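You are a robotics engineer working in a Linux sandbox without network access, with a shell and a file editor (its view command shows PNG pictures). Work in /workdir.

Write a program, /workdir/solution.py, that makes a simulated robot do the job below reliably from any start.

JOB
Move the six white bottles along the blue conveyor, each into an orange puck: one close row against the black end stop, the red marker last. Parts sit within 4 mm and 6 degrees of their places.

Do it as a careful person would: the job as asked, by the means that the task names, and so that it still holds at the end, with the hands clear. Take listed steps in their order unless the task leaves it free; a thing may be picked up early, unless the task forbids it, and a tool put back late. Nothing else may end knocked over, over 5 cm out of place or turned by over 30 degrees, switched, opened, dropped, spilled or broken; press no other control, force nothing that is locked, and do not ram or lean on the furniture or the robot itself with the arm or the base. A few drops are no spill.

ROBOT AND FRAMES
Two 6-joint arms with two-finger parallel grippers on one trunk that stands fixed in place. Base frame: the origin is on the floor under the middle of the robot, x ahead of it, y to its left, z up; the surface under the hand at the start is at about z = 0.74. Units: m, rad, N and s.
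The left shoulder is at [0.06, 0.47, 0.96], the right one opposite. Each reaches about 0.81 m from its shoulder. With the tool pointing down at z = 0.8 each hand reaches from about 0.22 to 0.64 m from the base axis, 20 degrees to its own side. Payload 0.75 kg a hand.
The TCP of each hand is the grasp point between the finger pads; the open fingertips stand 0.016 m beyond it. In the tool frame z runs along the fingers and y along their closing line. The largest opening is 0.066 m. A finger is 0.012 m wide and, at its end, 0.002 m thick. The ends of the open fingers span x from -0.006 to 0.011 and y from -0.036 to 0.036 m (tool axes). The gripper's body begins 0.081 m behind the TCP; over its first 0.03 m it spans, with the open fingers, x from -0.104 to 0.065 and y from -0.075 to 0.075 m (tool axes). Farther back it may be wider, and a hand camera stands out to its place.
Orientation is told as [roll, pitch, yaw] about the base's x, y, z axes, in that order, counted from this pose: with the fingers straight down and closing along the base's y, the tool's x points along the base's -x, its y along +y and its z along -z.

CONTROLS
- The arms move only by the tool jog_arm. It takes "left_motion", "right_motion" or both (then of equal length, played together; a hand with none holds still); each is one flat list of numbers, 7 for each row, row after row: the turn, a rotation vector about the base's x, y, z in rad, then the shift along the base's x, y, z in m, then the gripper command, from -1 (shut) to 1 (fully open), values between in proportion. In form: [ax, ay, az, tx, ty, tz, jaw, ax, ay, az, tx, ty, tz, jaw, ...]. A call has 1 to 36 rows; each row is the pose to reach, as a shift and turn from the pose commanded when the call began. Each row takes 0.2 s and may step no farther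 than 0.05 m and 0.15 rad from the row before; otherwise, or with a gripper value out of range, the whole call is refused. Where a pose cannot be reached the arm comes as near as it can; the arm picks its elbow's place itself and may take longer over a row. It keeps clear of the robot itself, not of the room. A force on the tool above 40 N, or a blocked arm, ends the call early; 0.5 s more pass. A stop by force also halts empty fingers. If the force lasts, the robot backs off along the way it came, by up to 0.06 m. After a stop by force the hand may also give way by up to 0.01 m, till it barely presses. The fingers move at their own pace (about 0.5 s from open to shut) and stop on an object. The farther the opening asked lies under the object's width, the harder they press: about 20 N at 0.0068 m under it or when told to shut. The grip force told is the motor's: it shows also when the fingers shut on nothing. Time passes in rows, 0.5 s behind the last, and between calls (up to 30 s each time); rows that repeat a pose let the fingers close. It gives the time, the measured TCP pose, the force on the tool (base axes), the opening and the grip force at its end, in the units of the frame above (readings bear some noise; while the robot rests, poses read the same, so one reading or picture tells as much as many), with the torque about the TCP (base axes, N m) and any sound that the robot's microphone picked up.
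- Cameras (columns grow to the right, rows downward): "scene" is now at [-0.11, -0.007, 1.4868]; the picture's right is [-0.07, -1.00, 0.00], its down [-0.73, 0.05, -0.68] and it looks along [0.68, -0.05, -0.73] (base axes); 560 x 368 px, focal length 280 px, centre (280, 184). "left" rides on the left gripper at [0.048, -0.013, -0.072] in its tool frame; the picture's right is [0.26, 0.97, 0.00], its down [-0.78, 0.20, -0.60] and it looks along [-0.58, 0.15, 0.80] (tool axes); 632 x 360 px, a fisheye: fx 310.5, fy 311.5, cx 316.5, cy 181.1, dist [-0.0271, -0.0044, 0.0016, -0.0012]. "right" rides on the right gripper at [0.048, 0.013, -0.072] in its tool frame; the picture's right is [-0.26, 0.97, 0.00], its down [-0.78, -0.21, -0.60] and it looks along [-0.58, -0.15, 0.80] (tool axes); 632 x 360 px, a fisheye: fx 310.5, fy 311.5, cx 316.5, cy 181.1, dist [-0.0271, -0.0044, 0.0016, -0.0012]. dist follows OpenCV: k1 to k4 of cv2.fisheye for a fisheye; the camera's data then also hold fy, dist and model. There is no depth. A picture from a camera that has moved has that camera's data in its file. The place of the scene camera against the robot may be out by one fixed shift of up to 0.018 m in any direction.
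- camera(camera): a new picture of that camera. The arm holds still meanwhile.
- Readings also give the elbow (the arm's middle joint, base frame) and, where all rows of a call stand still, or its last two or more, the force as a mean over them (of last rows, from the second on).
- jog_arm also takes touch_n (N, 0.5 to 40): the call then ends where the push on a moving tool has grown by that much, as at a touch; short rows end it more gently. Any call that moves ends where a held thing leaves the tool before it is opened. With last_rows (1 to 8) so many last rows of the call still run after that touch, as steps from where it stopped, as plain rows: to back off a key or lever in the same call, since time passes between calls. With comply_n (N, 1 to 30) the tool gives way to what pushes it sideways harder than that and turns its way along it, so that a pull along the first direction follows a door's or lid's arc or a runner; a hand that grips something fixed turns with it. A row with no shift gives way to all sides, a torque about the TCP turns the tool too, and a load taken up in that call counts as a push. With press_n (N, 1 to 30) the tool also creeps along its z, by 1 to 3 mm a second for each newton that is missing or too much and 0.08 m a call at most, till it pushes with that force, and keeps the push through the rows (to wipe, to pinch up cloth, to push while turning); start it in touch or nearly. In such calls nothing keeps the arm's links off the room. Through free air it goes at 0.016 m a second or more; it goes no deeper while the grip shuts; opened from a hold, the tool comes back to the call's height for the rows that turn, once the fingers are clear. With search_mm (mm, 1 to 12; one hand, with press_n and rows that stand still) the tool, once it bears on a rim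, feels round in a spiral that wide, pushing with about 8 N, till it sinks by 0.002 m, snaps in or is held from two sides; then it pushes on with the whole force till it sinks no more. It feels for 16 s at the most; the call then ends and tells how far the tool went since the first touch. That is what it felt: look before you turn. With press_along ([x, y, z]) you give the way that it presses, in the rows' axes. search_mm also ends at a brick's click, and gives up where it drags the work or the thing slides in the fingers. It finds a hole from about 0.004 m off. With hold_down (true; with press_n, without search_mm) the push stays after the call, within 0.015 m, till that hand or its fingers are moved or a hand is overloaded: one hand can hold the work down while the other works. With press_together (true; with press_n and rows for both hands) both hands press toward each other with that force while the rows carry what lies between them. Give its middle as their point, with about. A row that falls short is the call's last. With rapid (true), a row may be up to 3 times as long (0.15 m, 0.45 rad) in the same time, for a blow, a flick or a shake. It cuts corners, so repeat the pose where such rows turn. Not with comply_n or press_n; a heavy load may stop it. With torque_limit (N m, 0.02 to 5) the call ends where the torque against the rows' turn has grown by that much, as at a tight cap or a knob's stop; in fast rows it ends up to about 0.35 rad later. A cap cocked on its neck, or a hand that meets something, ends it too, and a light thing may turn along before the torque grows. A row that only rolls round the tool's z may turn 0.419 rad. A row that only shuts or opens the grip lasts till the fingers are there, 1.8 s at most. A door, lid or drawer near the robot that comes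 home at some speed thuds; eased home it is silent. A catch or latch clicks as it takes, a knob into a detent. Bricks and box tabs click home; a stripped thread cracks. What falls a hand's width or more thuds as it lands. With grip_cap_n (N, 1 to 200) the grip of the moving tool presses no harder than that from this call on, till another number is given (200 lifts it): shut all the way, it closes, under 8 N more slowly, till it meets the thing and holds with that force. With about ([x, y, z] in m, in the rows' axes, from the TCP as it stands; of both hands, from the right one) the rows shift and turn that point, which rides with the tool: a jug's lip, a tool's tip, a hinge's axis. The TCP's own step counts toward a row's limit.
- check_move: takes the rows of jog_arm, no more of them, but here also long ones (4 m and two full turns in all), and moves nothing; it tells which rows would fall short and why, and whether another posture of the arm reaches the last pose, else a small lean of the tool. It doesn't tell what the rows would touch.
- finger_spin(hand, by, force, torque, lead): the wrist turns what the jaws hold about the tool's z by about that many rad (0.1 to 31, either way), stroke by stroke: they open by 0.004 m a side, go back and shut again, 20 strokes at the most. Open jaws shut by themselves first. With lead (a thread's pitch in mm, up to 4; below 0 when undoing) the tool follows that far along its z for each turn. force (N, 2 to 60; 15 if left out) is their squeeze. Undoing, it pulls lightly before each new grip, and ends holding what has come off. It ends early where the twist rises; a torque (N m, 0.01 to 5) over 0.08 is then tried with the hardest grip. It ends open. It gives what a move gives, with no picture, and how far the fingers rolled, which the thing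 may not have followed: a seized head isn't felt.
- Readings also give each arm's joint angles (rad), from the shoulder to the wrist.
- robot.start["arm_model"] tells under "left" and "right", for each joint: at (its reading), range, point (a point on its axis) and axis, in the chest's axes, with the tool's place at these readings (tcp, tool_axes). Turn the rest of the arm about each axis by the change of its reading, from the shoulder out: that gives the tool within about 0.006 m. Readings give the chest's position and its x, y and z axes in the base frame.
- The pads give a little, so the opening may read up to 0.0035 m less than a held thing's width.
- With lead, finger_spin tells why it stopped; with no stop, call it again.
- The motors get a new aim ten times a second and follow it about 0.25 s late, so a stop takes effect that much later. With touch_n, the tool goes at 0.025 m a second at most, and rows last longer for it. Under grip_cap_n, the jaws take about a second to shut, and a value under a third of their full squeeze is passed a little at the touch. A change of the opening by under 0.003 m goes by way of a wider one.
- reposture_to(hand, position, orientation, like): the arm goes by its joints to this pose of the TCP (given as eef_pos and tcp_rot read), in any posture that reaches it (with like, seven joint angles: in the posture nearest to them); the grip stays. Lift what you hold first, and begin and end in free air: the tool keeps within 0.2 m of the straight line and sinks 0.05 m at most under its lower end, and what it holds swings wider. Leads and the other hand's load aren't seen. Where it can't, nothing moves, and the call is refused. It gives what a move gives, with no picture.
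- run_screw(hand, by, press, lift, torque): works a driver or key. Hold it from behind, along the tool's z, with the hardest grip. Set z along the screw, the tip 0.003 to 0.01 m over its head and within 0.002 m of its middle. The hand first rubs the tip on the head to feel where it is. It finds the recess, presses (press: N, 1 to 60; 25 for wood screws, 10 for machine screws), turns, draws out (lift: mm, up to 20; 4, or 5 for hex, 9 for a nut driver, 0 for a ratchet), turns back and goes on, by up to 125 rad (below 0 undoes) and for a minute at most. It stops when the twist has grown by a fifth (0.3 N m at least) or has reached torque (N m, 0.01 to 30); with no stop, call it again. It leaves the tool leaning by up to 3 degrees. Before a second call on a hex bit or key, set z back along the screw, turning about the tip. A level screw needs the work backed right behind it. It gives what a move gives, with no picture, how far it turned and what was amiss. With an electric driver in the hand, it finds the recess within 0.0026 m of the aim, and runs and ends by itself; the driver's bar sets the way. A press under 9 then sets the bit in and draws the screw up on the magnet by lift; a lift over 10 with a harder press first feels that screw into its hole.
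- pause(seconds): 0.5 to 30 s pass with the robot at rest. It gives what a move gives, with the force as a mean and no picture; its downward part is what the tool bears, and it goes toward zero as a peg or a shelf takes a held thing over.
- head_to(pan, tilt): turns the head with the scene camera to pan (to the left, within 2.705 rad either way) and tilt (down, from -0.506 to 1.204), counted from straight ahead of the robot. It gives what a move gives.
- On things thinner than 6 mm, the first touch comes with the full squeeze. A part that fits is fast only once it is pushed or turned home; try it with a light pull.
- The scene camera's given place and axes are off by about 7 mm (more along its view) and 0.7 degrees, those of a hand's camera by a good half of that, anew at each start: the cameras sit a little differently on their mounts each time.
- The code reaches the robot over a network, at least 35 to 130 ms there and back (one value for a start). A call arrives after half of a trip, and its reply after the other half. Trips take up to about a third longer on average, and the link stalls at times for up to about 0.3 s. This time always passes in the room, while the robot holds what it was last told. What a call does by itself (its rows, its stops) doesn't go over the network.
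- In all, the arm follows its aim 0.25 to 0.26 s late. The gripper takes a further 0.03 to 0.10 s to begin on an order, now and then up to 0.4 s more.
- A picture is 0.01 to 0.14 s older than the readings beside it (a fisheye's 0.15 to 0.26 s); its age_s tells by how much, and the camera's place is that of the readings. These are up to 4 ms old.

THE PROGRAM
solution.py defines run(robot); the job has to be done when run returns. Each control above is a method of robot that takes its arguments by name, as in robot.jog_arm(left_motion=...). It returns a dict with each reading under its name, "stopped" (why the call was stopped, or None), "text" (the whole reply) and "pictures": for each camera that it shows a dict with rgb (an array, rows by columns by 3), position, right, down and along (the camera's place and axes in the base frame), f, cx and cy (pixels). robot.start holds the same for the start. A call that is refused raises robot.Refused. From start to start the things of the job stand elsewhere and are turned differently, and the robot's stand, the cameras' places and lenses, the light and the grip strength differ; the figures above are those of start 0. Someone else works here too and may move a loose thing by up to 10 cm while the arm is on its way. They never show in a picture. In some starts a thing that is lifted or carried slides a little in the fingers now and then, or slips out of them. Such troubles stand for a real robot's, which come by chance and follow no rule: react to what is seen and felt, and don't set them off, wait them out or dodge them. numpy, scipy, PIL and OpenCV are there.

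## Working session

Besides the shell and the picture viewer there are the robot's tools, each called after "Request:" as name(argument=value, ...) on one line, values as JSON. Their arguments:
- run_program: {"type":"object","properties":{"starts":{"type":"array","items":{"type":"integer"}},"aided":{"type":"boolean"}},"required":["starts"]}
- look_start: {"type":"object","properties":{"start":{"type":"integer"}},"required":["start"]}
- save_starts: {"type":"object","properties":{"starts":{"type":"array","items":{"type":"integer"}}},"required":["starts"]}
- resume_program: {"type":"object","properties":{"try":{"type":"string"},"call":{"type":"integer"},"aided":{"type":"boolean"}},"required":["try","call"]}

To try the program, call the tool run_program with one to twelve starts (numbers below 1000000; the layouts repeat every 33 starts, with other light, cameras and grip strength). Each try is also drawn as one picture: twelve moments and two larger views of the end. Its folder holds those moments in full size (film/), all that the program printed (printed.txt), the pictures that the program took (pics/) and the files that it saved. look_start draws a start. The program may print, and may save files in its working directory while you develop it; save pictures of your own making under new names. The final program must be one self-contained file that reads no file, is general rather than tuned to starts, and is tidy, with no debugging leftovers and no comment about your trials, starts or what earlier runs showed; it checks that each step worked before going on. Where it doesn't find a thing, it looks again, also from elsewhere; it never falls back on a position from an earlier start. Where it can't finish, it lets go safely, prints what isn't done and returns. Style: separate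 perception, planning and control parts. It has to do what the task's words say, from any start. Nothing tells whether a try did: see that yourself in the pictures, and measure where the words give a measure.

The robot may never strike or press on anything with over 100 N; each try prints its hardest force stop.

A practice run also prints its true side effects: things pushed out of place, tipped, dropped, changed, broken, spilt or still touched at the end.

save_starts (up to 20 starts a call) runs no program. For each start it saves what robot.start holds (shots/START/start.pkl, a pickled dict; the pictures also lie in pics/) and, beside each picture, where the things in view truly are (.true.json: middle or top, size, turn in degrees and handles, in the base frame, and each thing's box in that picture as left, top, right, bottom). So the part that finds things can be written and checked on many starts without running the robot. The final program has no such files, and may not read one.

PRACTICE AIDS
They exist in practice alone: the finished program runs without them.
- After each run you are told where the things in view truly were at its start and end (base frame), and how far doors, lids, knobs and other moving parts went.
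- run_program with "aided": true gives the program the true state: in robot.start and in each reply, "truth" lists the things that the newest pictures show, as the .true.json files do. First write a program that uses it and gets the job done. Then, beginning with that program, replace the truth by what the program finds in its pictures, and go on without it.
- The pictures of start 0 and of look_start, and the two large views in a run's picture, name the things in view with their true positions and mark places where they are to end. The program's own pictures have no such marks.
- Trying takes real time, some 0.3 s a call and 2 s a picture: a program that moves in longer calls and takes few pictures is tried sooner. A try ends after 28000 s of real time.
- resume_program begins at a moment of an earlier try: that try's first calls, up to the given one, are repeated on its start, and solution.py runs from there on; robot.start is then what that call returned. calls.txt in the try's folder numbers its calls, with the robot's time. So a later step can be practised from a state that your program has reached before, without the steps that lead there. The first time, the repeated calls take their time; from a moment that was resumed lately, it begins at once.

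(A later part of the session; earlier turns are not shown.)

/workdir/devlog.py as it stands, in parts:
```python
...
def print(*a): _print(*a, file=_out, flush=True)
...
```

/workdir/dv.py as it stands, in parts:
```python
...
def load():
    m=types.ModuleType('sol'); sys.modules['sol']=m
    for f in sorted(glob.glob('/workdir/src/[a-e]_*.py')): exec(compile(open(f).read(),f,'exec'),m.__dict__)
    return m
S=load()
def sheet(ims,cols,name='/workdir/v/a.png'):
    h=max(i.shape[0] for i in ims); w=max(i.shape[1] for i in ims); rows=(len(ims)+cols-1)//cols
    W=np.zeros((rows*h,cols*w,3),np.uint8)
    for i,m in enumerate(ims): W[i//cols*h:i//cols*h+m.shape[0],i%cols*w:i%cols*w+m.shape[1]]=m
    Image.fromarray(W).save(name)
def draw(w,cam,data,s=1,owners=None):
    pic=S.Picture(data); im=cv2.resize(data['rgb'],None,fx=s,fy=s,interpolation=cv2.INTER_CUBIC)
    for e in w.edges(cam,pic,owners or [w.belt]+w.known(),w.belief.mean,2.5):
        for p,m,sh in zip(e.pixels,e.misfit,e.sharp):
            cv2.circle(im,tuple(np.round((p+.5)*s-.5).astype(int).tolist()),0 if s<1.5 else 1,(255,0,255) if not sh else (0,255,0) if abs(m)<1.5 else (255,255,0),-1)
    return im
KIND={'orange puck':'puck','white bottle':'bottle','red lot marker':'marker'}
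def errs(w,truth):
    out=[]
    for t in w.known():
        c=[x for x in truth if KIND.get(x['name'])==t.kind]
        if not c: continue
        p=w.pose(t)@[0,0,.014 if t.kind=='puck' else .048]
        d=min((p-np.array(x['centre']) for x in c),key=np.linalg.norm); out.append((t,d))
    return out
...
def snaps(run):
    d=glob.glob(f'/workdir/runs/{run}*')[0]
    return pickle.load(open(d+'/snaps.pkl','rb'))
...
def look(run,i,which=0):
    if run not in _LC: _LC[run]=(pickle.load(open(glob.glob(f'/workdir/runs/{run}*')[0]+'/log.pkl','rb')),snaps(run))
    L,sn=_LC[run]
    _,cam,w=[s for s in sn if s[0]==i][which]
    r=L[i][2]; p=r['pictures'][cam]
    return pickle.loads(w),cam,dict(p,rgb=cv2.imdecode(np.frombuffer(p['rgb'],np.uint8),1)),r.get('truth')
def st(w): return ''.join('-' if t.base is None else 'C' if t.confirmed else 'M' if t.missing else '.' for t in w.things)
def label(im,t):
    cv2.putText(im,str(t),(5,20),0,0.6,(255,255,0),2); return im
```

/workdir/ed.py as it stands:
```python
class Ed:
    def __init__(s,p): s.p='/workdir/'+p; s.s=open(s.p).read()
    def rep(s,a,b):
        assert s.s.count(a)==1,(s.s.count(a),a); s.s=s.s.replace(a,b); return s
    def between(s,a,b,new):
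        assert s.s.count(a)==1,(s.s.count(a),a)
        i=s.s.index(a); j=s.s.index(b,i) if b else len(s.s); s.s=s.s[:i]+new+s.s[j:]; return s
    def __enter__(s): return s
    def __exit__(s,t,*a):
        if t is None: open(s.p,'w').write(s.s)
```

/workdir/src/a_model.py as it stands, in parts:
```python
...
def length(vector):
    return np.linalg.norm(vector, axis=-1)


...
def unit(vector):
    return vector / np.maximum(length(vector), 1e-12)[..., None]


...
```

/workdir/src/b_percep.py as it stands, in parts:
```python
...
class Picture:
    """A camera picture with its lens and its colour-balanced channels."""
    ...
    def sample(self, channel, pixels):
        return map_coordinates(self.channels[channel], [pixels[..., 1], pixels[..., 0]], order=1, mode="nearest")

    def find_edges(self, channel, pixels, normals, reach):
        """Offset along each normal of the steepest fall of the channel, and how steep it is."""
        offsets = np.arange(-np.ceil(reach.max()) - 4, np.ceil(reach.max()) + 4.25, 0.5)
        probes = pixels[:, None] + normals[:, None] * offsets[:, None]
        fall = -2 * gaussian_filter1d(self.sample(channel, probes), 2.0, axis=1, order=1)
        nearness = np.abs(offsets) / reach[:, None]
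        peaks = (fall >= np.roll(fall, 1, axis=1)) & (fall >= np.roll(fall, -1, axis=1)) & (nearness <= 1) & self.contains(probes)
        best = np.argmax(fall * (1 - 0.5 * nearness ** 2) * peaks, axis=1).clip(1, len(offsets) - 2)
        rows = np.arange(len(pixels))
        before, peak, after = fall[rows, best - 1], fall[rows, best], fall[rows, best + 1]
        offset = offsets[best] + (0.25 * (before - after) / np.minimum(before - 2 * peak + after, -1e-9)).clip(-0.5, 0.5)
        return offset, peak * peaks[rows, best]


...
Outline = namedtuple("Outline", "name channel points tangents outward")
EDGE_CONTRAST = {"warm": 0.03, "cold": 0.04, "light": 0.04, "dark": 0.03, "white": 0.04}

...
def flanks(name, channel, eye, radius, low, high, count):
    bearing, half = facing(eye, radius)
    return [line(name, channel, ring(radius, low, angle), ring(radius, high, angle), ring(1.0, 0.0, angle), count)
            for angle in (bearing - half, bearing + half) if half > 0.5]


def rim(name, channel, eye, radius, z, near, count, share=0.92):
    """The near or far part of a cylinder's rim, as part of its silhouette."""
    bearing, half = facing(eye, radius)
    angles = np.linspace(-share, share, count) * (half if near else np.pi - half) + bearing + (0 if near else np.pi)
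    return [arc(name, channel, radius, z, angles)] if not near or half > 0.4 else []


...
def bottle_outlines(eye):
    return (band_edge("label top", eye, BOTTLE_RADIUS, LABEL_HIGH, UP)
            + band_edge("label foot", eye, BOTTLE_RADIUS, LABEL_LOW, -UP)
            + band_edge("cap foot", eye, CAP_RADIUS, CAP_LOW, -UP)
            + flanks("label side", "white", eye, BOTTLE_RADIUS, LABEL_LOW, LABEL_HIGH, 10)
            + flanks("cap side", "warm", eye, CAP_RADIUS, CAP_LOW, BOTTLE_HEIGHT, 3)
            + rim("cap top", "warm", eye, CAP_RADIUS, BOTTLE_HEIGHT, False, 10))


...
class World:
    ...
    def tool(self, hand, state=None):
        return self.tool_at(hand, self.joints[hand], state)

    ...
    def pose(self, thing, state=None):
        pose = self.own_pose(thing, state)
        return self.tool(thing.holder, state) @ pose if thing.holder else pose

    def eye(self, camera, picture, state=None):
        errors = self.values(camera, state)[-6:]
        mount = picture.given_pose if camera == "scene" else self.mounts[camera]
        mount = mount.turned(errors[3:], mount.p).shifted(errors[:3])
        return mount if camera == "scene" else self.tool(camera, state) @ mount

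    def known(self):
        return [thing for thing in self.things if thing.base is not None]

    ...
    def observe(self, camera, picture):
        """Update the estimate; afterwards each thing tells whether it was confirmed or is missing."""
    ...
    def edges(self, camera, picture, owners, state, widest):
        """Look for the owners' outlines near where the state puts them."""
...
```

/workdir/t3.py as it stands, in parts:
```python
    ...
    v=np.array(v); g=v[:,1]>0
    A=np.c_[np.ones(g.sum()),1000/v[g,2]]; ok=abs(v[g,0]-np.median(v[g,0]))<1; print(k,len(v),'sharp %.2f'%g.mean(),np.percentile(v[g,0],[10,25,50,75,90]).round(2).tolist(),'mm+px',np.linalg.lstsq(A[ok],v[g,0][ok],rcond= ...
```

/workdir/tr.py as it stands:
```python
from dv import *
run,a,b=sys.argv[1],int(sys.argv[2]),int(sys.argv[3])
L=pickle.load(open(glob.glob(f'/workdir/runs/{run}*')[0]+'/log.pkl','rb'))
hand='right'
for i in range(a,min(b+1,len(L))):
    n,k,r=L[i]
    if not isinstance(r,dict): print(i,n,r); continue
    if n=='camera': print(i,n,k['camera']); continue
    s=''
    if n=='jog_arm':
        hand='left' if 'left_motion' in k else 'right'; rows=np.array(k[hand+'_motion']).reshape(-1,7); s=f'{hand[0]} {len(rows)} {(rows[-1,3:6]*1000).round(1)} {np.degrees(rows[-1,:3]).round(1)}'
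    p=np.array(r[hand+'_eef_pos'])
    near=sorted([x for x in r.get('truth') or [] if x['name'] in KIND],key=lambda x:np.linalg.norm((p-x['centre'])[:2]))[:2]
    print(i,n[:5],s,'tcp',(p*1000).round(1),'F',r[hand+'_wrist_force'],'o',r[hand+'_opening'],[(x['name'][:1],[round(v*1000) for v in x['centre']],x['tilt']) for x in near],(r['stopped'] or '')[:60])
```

View /workdir/v/a.png

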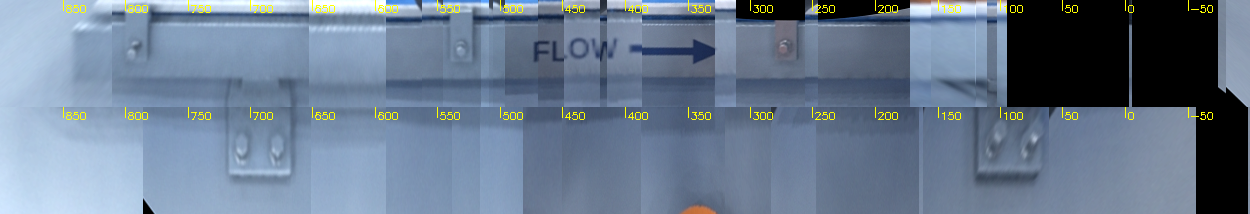

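```bash
cd /workdir; cat > t8.py <<'E'
from dv import *
from scipy.optimize import least_squares
ims=pickle.load(open('v/card.pkl','rb'))
guess=[dict(post=[((145,70),(146,172)),((455,73),(459,173)),((757,75),(762,174)),((1032,76),(1041,175))],br=[((261,52),(267,190)),((961,56),(973,193))],caps=[752,810,869,926,984,1041],m=691,y=123),
       dict(post=[((142,70),(143,170)),((450,70),(455,170)),((750,71),(755,170)),((1023,71),(1032,170))],br=[((259,50),(265,187)),((951,52),(965,188))],caps=[745,802,860,917,975,1032],m=686,y=120)]
def cen(w,x,y,rx,ry):
    for _ in range(6):
        X,Y=np.meshgrid(np.arange(-rx,rx+.1)+x,np.arange(-ry,ry+.1)+y)
        v=cv2.remap(w,X.astype(np.float32),Y.astype(np.float32),cv2.INTER_LINEAR); v=np.maximum(v-np.percentile(v,45),0)
        x=(v*X).sum()/v.sum()
    return x
for im,g in zip(ims,guess):
    f=im.astype(np.float32); grey=f.mean(2)
    xs=[np.mean([cen(-grey,*p,18,3) for p in pair]) for pair in g['post']]+[np.mean([cen(-grey,*p,55,6) for p in pair]) for pair in g['br']]
    al=np.array([790,530,270,30,690,90.]); xs=np.array(xs)
    use=[0,1,2,4,5]
    c=np.polyfit(xs[use],al[use],2); print('res',np.polyval(c,xs)-al)
    caps=[cen(f[...,1],x,g['y'],24,14) for x in g['caps']]; m=cen(f[...,0]-f[...,2],g['m'],g['y'],42,16)
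    print(np.polyval(c,np.array(caps[::-1]+[m])))
E
python3 t8.py
```

```text
res [-0.7 -0.5 -0.2 -1.   1.3  0.2]
[ 24.9  75.6 125.6 176.3 227.6 277.3 326.6]
res [-0.8 -0.7 -0.1  0.3  1.5  0.1]
[ 25.7  76.3 126.9 177.1 227.1 276.9 327.3]
```

```bash
cd /workdir; (python3 snap.py 009_start1 009_start3 009_start5 > /tmp/s.txt 2>&1 &) ; python3 snap.py 009_start2 009_start6 009_start8 009_start9; cat /tmp/s.txt; cat > t10.py <<'E'
from dv import *
# true motion of a thing round its release, and of the tool
for run in sys.argv[1:]:
    L=pickle.load(open(glob.glob(f'runs/{run}*')[0]+'/log.pkl','rb')); out=[]
    J=[(i,k,r) for i,(n,k,r) in enumerate(L) if n=='jog_arm']
    for a in range(3,len(J)-1):
        i,k,r=J[a]; hand='left' if 'left_motion' in k else 'right'
        if hand+'_motion' in J[a-1][1] and k[hand+'_motion'][-1]>-0.9 and J[a-1][1][hand+'_motion'][-1]<-0.9 and r[hand+'_eef_pos'][0]>0.54:
            p=np.array(r[hand+'_eef_pos'])
            def T(r,name=None):
                c=[x for x in r['truth'] if x['name'] in KIND and (x['name']==name or name is None and abs(x['foot_top_z'][1]-p[2])<0.03)]
                return min(c,key=lambda x:np.linalg.norm((p-x['centre'])[:2]))
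            x=T(r); seq=[np.array(T(J[b][2],x['name'])['centre'])*1000 for b in (a-2,a-1,a,a+1)]
            out.append(x['name'][0]+' '+' '.join('%d,%d,%d'%tuple(np.round(s-seq[2])) for s in (seq[0],seq[1],seq[3])))
    print(run,' | '.join(out))
E
python3 t10.py 009_start0 009_start1 009_start6 009_start9; python3 tr.py 009_start5 58 65
```

```text
done
009_start2 66 303 304
done
009_start6 68 322 323
done
009_start8 70 325 326
done
009_start9 71 337 338
done
009_start1 73 336 337
done
009_start3 72 339 340
done
009_start5 65 282 283
009_start0 o 0,0,2 0,0,0 0,0,0 | o 0,0,1 0,0,0 0,0,0 | o 0,0,3 0,0,0 0,0,0 | w -2,0,1 -1,0,0 -1,1,0 | w 0,0,2 0,-1,0 0,1,0 | w 0,-1,0 0,-1,0 0,0,0 | o -1,1,1 0,0,0 -1,0,0 | o 0,0,1 0,0,0 0,0,0 | o -1,0,4 0,1,1 0,0,0 | w -1,0,2 -1,0,0 0,0,0 | w -1,0,2 0,0,0 0,0,0 | w 1,0,1 -1,0,0 0,0,0 | r -1,1,1 0,0,0 0,0,0
009_start1 o 0,0,2 0,0,0 0,0,0 | o 0,0,3 0,0,0 0,0,0 | o -1,0,2 0,0,0 0,0,0 | w 0,0,0 0,0,0 0,0,0 | w -1,0,0 0,1,0 0,0,0 | w -1,0,1 -1,0,0 0,0,0 | o -1,0,2 0,0,0 0,0,0 | o -1,1,2 0,0,0 0,0,0 | o -2,2,0 -1,0,0 0,0,0 | w -1,0,0 -1,0,0 0,0,0 | w -1,-1,0 0,0,0 0,0,0 | w 0,0,1 0,0,0 0,1,0 | r -2,0,0 -1,0,0 0,0,0
009_start6 o 0,0,2 0,0,0 0,0,0 | o 0,1,3 -1,0,0 0,0,0 | o -2,0,0 -1,0,0 0,0,0 | w -1,0,4 0,0,0 0,0,0 | w 0,0,1 0,0,0 0,0,0 | w 2,-1,0 1,-1,0 0,0,0 | o -1,0,0 0,0,0 0,0,0 | o -1,1,1 0,0,1 0,0,0 | o -1,1,3 0,1,0 0,0,0 | w 0,-1,0 1,0,0 0,0,0 | w -1,0,0 0,0,0 0,0,0 | w 1,1,1 2,-1,1 0,0,0 | r -2,1,0 0,0,0 0,0,0
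009_start9 o 1,0,2 0,0,0 0,0,0 | o 0,0,1 0,0,0 0,0,0 | o 0,-1,1 0,-1,0 0,0,0 | w -1,0,2 0,0,0 0,0,0 | w -1,0,1 0,1,0 0,0,0 | w -1,0,2 -1,0,0 0,0,0 | o 0,1,3 0,0,0 0,0,0 | o 0,0,3 0,0,0 0,0,0 | o -1,0,1 0,0,0 0,0,0 | w 0,-1,4 0,0,0 0,0,0 | w -1,-1,0 0,-1,0 0,0,0 | w 0,-1,0 0,-1,0 0,0,0 | r -1,0,0 0,-1,0 0,0,0
58 jog_a l 5 [ 12.2 -11.9 -23.6] [-0.6 -0.8 -0.1] tcp [566.8 129.1 898. ] F [-9.8, 6.8, -0.1] o 0.042 [('w', [567, 135, 850], 0), ('w', [564, 187, 850], 0)] 
59 jog_a l 3 [0. 0. 0.] [0. 0. 0.] tcp [567.3 128.5 898.2] F [-4.9, 4.1, 0.1] o 0.027 [('w', [567, 135, 850], 0), ('w', [564, 187, 850], 0)] 
60 jog_a l 20 [-151.2 -192.5  -48.4] [ -0.6   0.  -12.1] tcp [533.4  67.4 919.1] F [10.5, -8.6, 0.5] o 0.0004 [('o', [497, 41, 754], 0), ('w', [565, 133, 850], 0)] stopped in row 8 (left hand): the held thing left the tool; 
61 pause  tcp [535.9  70.9 917.9] F [9.2, -9.5, 0.9] o 0.0004 [('o', [497, 41, 754], 0), ('w', [565, 133, 850], 0)] 
62 jog_a l 3 [0. 0. 0.] [0. 0. 0.] tcp [535.8  70.9 918. ] F [8.9, -9.2, 0.9] o 0.0004 [('o', [497, 41, 754], 0), ('w', [565, 133, 850], 0)] 
63 jog_a l 3 [0. 0. 0.] [0. 0. 0.] tcp [534.3  70.9 917.8] F [-1.4, 0.7, -2.0] o 0.0414 [('o', [497, 41, 754], 0), ('w', [565, 133, 850], 0)] 
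64 jog_a l 4 [-4.5 14.1 56.3] [-1.5 -1.3  0.4] tcp [530.2  81.8 970.5] F [7.6, -6.9, -1.3] o 0.0414 [('o', [497, 41, 754], 0), ('w', [565, 133, 850], 0)] 
65 pause  tcp [530.2  81.9 970.8] F [7.3, -6.7, -0.8] o 0.0414 [('o', [497, 41, 754], 0), ('w', [565, 133, 850], 0)] 
```

```bash
cd /workdir; cat > t8.py <<'E'
from dv import *
ims=[]
for run,i in [('009_start1',276),('009_start1',303),('009_start3',291),('009_start3',303)]:
    w,cam,d,tr=look(run,i); pic=S.Picture(d); w.observe(cam,pic); print(run,i,st(w))
    t=w.load() or min(w.bottles,key=lambda b:np.linalg.norm(w.pose(b).p-w.tool(cam).p))
    for e in w.edges(cam,pic,[w.belt]+w.known(),w.belief.mean,8):
        if e.owner is t: print('  ',e.name,len(e.sharp),e.misfit[e.sharp].round(1))
    ims.append(label(draw(w,cam,d,1),f'{run} {i}'))
sheet(ims,2)
E
python3 t8.py
```

```text
009_start1 276 .......CC....
   label top 12 [1.6 2.  2.4 2.5 2.8 2.6 2.6 2.3 2.4 2.  1.2 0.5]
   cap foot 11 [ 8.1 -4.5 -4.5 -4.5 -4.6 -4.6 -4.2 -4.2 -3.9  6. ]
   label side 5 [ 6.5 -3.9 -4.2]
   label side 7 [1.7]
   cap side 2 []
   cap top 7 []
009_start1 303 .C..C..CC.C.C
   label top 12 [-1.2 -1.5 -1.7 -1.6 -1.6 -1.5 -1.6 -1.5 -1.6 -1.2 -1.  -6.1]
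   cap foot 12 [4.5 1.2 0.9 0.8 1.1 0.7 1.  0.9 0.9 3.6]
   label side 5 [ 1.2 -7.5 -2.1]
   label side 6 []
   cap side 3 []
   cap side 3 []
   cap top 10 []
009_start3 291 .........CCC.
   label top 12 [ 0.  -0.1 -0.2 -0.4 -0.4 -0.5 -0.2 -0.1  0.2  0.3  0.5  0.3]
   cap foot 12 [ 0.2  0.1  0.2  0.   0.  -0.1 -0.4 -0.8]
   label side 4 [-0.1 -4. ]
   label side 6 [0.8]
   cap side 2 []
   cap top 7 []
009_start3 303 .......C.C.CC
   label top 12 [3.  2.8 2.8 2.6 2.5 2.6 2.5 2.4 2.  1.7 1.6 0.6]
   cap foot 12 [ 2.2 -2.8 -2.6 -2.6 -2.6 -2.6 -2.6 -2.2 -1.7]
   label side 4 [-2.1 -6.5]
   label side 6 []
   cap side 3 []
   cap side 3 []
   cap top 10 []
```

View /workdir/v/a.png

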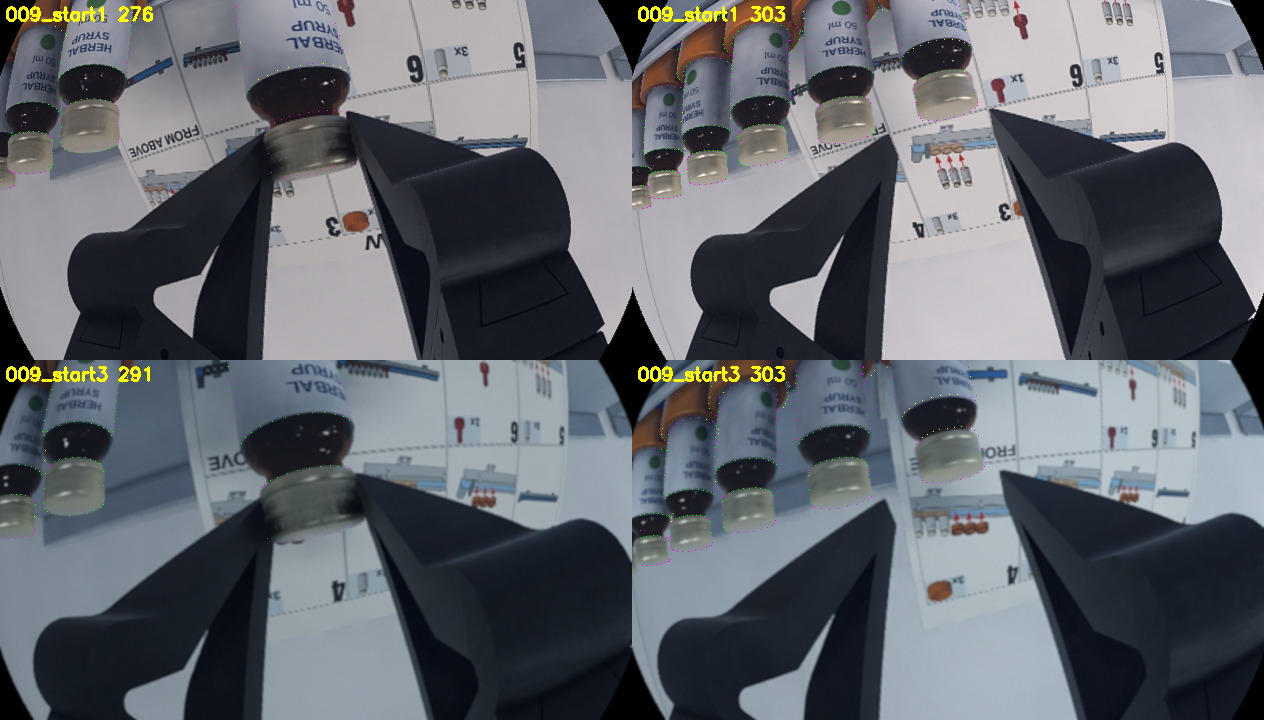

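```bash
cd /workdir; python3 - <<'E'
from ed import Ed
with Ed('src/b_percep.py') as e:
    e.rep('''        fall = -2 * gaussian_filter1d(self.sample(channel, probes), 2.0, axis=1, order=1)
''','''        falls = [-2 * gaussian_filter1d(self.sample(name, probes), 2.0, axis=1, order=1)
                 for name in (("white", "warm") if channel == "any" else (channel,))]
        fall = np.hypot(falls[0], 2 * falls[1]) if channel == "any" else falls[0]
''')
    e.rep('"white": 0.04}','"white": 0.04, "any": 0.025}')
    e.rep('flanks("label side", "white"','flanks("label side", "any"')
    e.rep('flanks("cap side", "warm"','flanks("cap side", "any"')
    e.rep('rim("cap top", "warm"','rim("cap top", "any"')
E
cat > t11.py <<'E'
from dv import *
import collections
R=collections.defaultdict(list); E=[]; conf=[]
for run in sys.argv[2:]:
    bx=0.615 if run[-1] in '1368' else 0.565
    for i,cam,_ in snaps(run)[5::int(sys.argv[1])]:
        w,cam,d,tr=look(run,i); pic=S.Picture(d); w.observe(cam,pic)
        if cam=='scene': continue
        if w.load() and w.load().kind=='bottle': conf.append(w.load().confirmed)
        er=dict(errs(w,tr)); own=[]
        pk=[er[t] for t in w.pucks if t.confirmed and not t.holder and w.pose(t).p[2]>0.79]
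        for t in w.bottles:
            if t.confirmed and not t.holder and w.pose(t).p[2]>0.79:
                near=[er[p] for p in w.pucks if p.confirmed and not p.holder and S.length(w.pose(p).p-w.pose(t).p)<0.06]
                if not near: continue
                e=er[t]-np.mean(near,0); v=S.unit((w.pose(t).p-w.eye(cam,pic).p)*(1,1,0)); E.append((e@v,e@np.cross(S.UP,v),e[2]))
                w.belief.mean[w.belief.block[t.name][:3]]-=e; own.append(t)
        if not own: continue
        w.belief.mean[w.belief.block['bias']]=0
        for e in w.edges(cam,pic,own,w.belief.mean,4):
            if e.sharp.sum()>=3: R[e.name].append((e.scale.mean()/1000,np.median(e.misfit[e.sharp]),e.sharp.mean()))
print('err along view, across, z',np.mean(E,0)*1000,np.std(E,0)*1000,'held confirmed',np.mean(conf))
for k,v in R.items():
    v=np.array(v); c=np.polyfit(v[:,0],v[:,1],1); print(k,len(v),'scale %.2f'%v[:,0].mean(),'mean px %.2f'%v[:,1].mean(),'mm %.2f px %.2f'%tuple(c),'sd %.2f'%np.std(v[:,1]-np.polyval(c,v[:,0])),'sharp %.2f'%v[:,2].mean())
E
python3 t11.py 1 009_start0 009_start1 009_start2 > /tmp/a1.txt 2>&1 & python3 t11.py 1 009_start3 009_start6 009_start9; wait; cat /tmp/a1.txt
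```

```text
err along view, across, z [ 0.5 -0.  -0. ] [0.5 0.5 0. ] held confirmed 1.0
label top 116 scale 1.80 mean px 0.67 mm 0.62 px -0.45 sd 0.62 sharp 0.99
cap foot 111 scale 1.91 mean px -1.39 mm -0.49 px -0.45 sd 0.65 sharp 0.96
label side 207 scale 1.53 mean px 0.11 mm 0.62 px -0.83 sd 0.70 sharp 0.96
cap side 177 scale 1.88 mean px 0.20 mm 0.24 px -0.25 sd 0.92 sharp 1.00
cap top 100 scale 1.92 mean px 0.38 mm 0.71 px -0.98 sd 0.52 sharp 0.99
err along view, across, z [ 0.5  0.3 -0. ] [0.6 0.5 0. ] held confirmed 1.0
label top 150 scale 1.76 mean px 0.86 mm 0.80 px -0.54 sd 0.73 sharp 0.97
cap foot 148 scale 1.83 mean px -1.51 mm -0.89 px 0.12 sd 0.50 sharp 0.92
label side 257 scale 1.51 mean px 0.09 mm 0.76 px -1.05 sd 0.73 sharp 0.98
cap side 241 scale 1.82 mean px 0.16 mm -0.03 px 0.22 sd 1.11 sharp 1.00
cap top 135 scale 1.87 mean px 0.53 mm 0.94 px -1.23 sd 0.65 sharp 0.99
```

```bash
cd /workdir && cat build.sh && wc -l src/*.py devlog.py && cat src/a_model.py
```

```text
cd /workdir; if [ "$1" = final ]; then cat src/[a-e]_*.py > solution.py; else cat src/[a-e]_*.py devlog.py > solution.py; fi; python3 -m py_compile solution.py; wc -l solution.py
  190 src/a_model.py
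  713 src/b_percep.py
  307 src/c_plan.py
  294 src/d_ctrl.py
  161 src/e_job.py
   71 devlog.py
 1736 total
"""Build a close row of bottles in pucks against the conveyor's end stop, the red marker last."""
from collections import namedtuple
from functools import partial

import cv2
import numpy as np
from scipy.ndimage import gaussian_filter1d, map_coordinates
from scipy.spatial import ConvexHull
from scipy.spatial.transform import Rotation

# ======================================================================================
# Geometry: poses, the arms' kinematics and the shapes of the things
# ======================================================================================

HANDS = ("right", "left")
UP = np.array([0.0, 0.0, 1.0])


def turn(vector):
    return cv2.Rodrigues(np.asarray(vector, float))[0]


def turn_vector(matrix):
    return Rotation.from_matrix(matrix).as_rotvec()


def about_y(angle):
    c, s = np.cos(angle), np.sin(angle)
    return np.array([[c, 0, s], [0, 1, 0], [-s, 0, c]])


def about_z(angle):
    c, s = np.cos(angle), np.sin(angle)
    return np.array([[c, -s, 0], [s, c, 0], [0, 0, 1]])


def length(vector):
    return np.linalg.norm(vector, axis=-1)


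def sideways(vector):
    return length(vector[..., :2])


def unit(vector):
    return vector / np.maximum(length(vector), 1e-12)[..., None]


class Pose:
    """A rigid placement. `a @ b` chains poses, `a @ points` carries points."""

    def __init__(self, p=(0, 0, 0), R=None):
        self.p = np.array(p, float)
        self.R = np.eye(3) if R is None else R

    def __matmul__(self, other):
        if isinstance(other, Pose):
            return Pose(self.p + self.R @ other.p, self.R @ other.R)
        return np.asarray(other, float) @ self.R.T + self.p

    def inverse(self):
        return Pose(-self.R.T @ self.p, self.R.T)

    def shifted(self, shift):
        return Pose(self.p + shift, self.R)

    def turned(self, vector, pivot):
        rotation = turn(vector)
        return Pose(pivot + rotation @ (self.p - pivot), rotation @ self.R)

    def toward(self, other, share):
        return Pose(self.p + share * (other.p - self.p), turn(share * self.turn_to(other)) @ self.R)

    def turn_to(self, other):
        return turn_vector(other.R @ self.R.T)

    def lean(self):
        return float(np.arccos(np.clip(self.R[2, 2], -1, 1)))


class Solid:
    """A convex body, for telling what hides what."""

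    def __init__(self, corners):
        self.planes = np.unique(ConvexHull(corners).equations.round(7), axis=0)

    def blocks(self, eye, points):
        """Which of the sight lines from the eye to the points pass through the body."""
        slope = (points - eye) @ self.planes[:, :3].T
        reach = -(self.planes[:, :3] @ eye + self.planes[:, 3]) / np.where(slope == 0, 1e-12, slope)
        enter = np.where(slope < 0, reach, 0.0).max(axis=1)
        return enter < np.where(slope >= 0, reach, 1.0).min(axis=1).clip(max=1.0)


def box_corners(xs, ys, zs):
    return np.array([(x, y, z) for x in xs for y in ys for z in zs])


def ring(radius, z, angles):
    return np.stack([radius * np.cos(angles), radius * np.sin(angles), np.full(np.shape(angles), z)], -1)


def prism(radius, low, high):
    angles = np.linspace(0, 2 * np.pi, 12, endpoint=False)
    return Solid(np.vstack([ring(radius, low, angles), ring(radius, high, angles)]))


SHOULDER = {"left": np.array([0.06, 0.47, 0.96]), "right": np.array([0.06, -0.47, 0.96])}
UPPER_ARM = np.array([0.05955, 0.0, 0.3])
FOREARM = 0.3
WRIST_TO_TCP = 0.19974
ELBOW_OFFSET = np.arctan2(UPPER_ARM[0], UPPER_ARM[2])
TOOL_DOWN = np.diag([-1.0, 1.0, -1.0])
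MAX_OPENING = 0.066


def links(hand, q):
    """Poses of the upper arm, the forearm and the tool."""
    upper = Pose(SHOULDER[hand], about_z(q[0]) @ about_y(q[1]))
    fore = Pose(upper @ UPPER_ARM, upper.R @ about_y(q[2]))
    R = fore.R @ about_z(q[3]) @ about_y(q[4]) @ about_z(q[5])
    return upper, fore, Pose(fore.p + FOREARM * fore.R[:, 2] + WRIST_TO_TCP * R[:, 2], R)


def forward(hand, q):
    return links(hand, q)[2]


def inverse(hand, tool, longest=1.0):
    """Joint angles with the elbow up. The wrist is drawn in level to keep within the longest span."""
    wrist = tool.p - WRIST_TO_TCP * tool.R[:, 2] - SHOULDER[hand]
    wrist[:2] *= min(1.0, np.sqrt(max(longest ** 2 - wrist[2] ** 2, 0.01)) / sideways(wrist))
    span, upper = length(wrist), length(UPPER_ARM)
    lift = np.arccos(np.clip((upper ** 2 + span ** 2 - FOREARM ** 2) / (2 * upper * span), -1, 1))
    bend = np.arccos(np.clip((span ** 2 - upper ** 2 - FOREARM ** 2) / (2 * upper * FOREARM), -1, 1))
    q0 = np.arctan2(wrist[1], wrist[0])
    q1 = np.arctan2(length(wrist[:2]), wrist[2]) - lift - ELBOW_OFFSET
    q2 = bend + ELBOW_OFFSET
    M = (about_z(q0) @ about_y(q1 + q2)).T @ tool.R
    return np.array([q0, q1, q2, np.arctan2(M[1, 2], M[0, 2]), np.arccos(np.clip(M[2, 2], -1, 1)),
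                     np.arctan2(M[2, 1], -M[2, 0])])


def tool_axes(heading, tilt):
    """Fingers closing level; they point down, swung out by tilt toward the heading."""
    return about_z(heading) @ about_y(-tilt) @ TOOL_DOWN


def read_tool(reply, hand):
    R = Rotation.from_euler("xyz", reply[hand + "_tcp_rot"]).as_matrix() @ TOOL_DOWN
    return Pose(reply[hand + "_eef_pos"], R)


# The finger on the tool's +y side, y counted from half the opening.
PAD = np.array([0.0029, 0.0, 0.011])
FINGER_BACK = np.array([[-0.0021, -0.0003, 0.016], [-0.0244, 0.0055, -0.05]])
FINGER_END = np.array([[-0.0021, -0.0003, 0.016], [0.0078, -0.0003, 0.016]])
FINGER_FRONT = np.array([[0.0078, 0.0007, 0.016], [0.0195, 0.0235, -0.04]])
FINGER_CORNERS = np.vstack([box_corners((-0.003, 0.009), (-0.001, 0.002), (0.0165,)),
                            box_corners((-0.025, 0.021), (0.004, 0.025), (-0.04,))])
KNUCKLE_CORNERS = np.vstack([box_corners((-0.025, 0.022), (0.003, 0.032), (-0.036,)),
                             box_corners((-0.028, 0.028), (0.004, 0.034), (-0.046, -0.08))])
BODY_CORNERS = box_corners((-0.104, 0.065), (-0.075, 0.075), (-0.081, -0.111))

TABLE_Z = 0.74
BELT_Z = 0.802
BELT_LENGTH = 0.82
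BELT_HALF_WIDTH = 0.028
FRAME_HALF_WIDTH = 0.036
RAIL_INNER, RAIL_OUTER, RAIL_FOOT, RAIL_TOP = 0.027, 0.0325, 0.004, 0.013
STOP_THICKNESS, STOP_GAP, STOP_HEIGHT = 0.012, 0.0035, 0.0352

PITCH = 0.05
PUCK_RADIUS, PUCK_HOLE, PUCK_HEIGHT, PUCK_FLOOR = 0.025, 0.0185, 0.028, 0.006
BOTTLE_RADIUS, LABEL_LOW, LABEL_HIGH = 0.0175, 0.0075, 0.0675
CAP_RADIUS, CAP_LOW, BOTTLE_HEIGHT = 0.014, 0.0805, 0.096
STEM_RADIUS, MARKER_HEIGHT = 0.012, 0.096
BOTTLES = 6

# Each kind of thing as a stack of cylinders: radius, foot, top.
SHAPES = {
    "puck": [(PUCK_RADIUS, 0.0, PUCK_HEIGHT)],
    "bottle": [(BOTTLE_RADIUS, 0.0, LABEL_HIGH), (CAP_RADIUS, CAP_LOW, BOTTLE_HEIGHT)],
    "marker": [(PUCK_RADIUS, 0.0, PUCK_HEIGHT), (STEM_RADIUS, PUCK_HEIGHT, MARKER_HEIGHT)],
}


def slot(index):
    """How far upstream of the stop the middle of a piece of the close row lies."""
    return PUCK_RADIUS + index * PITCH
```

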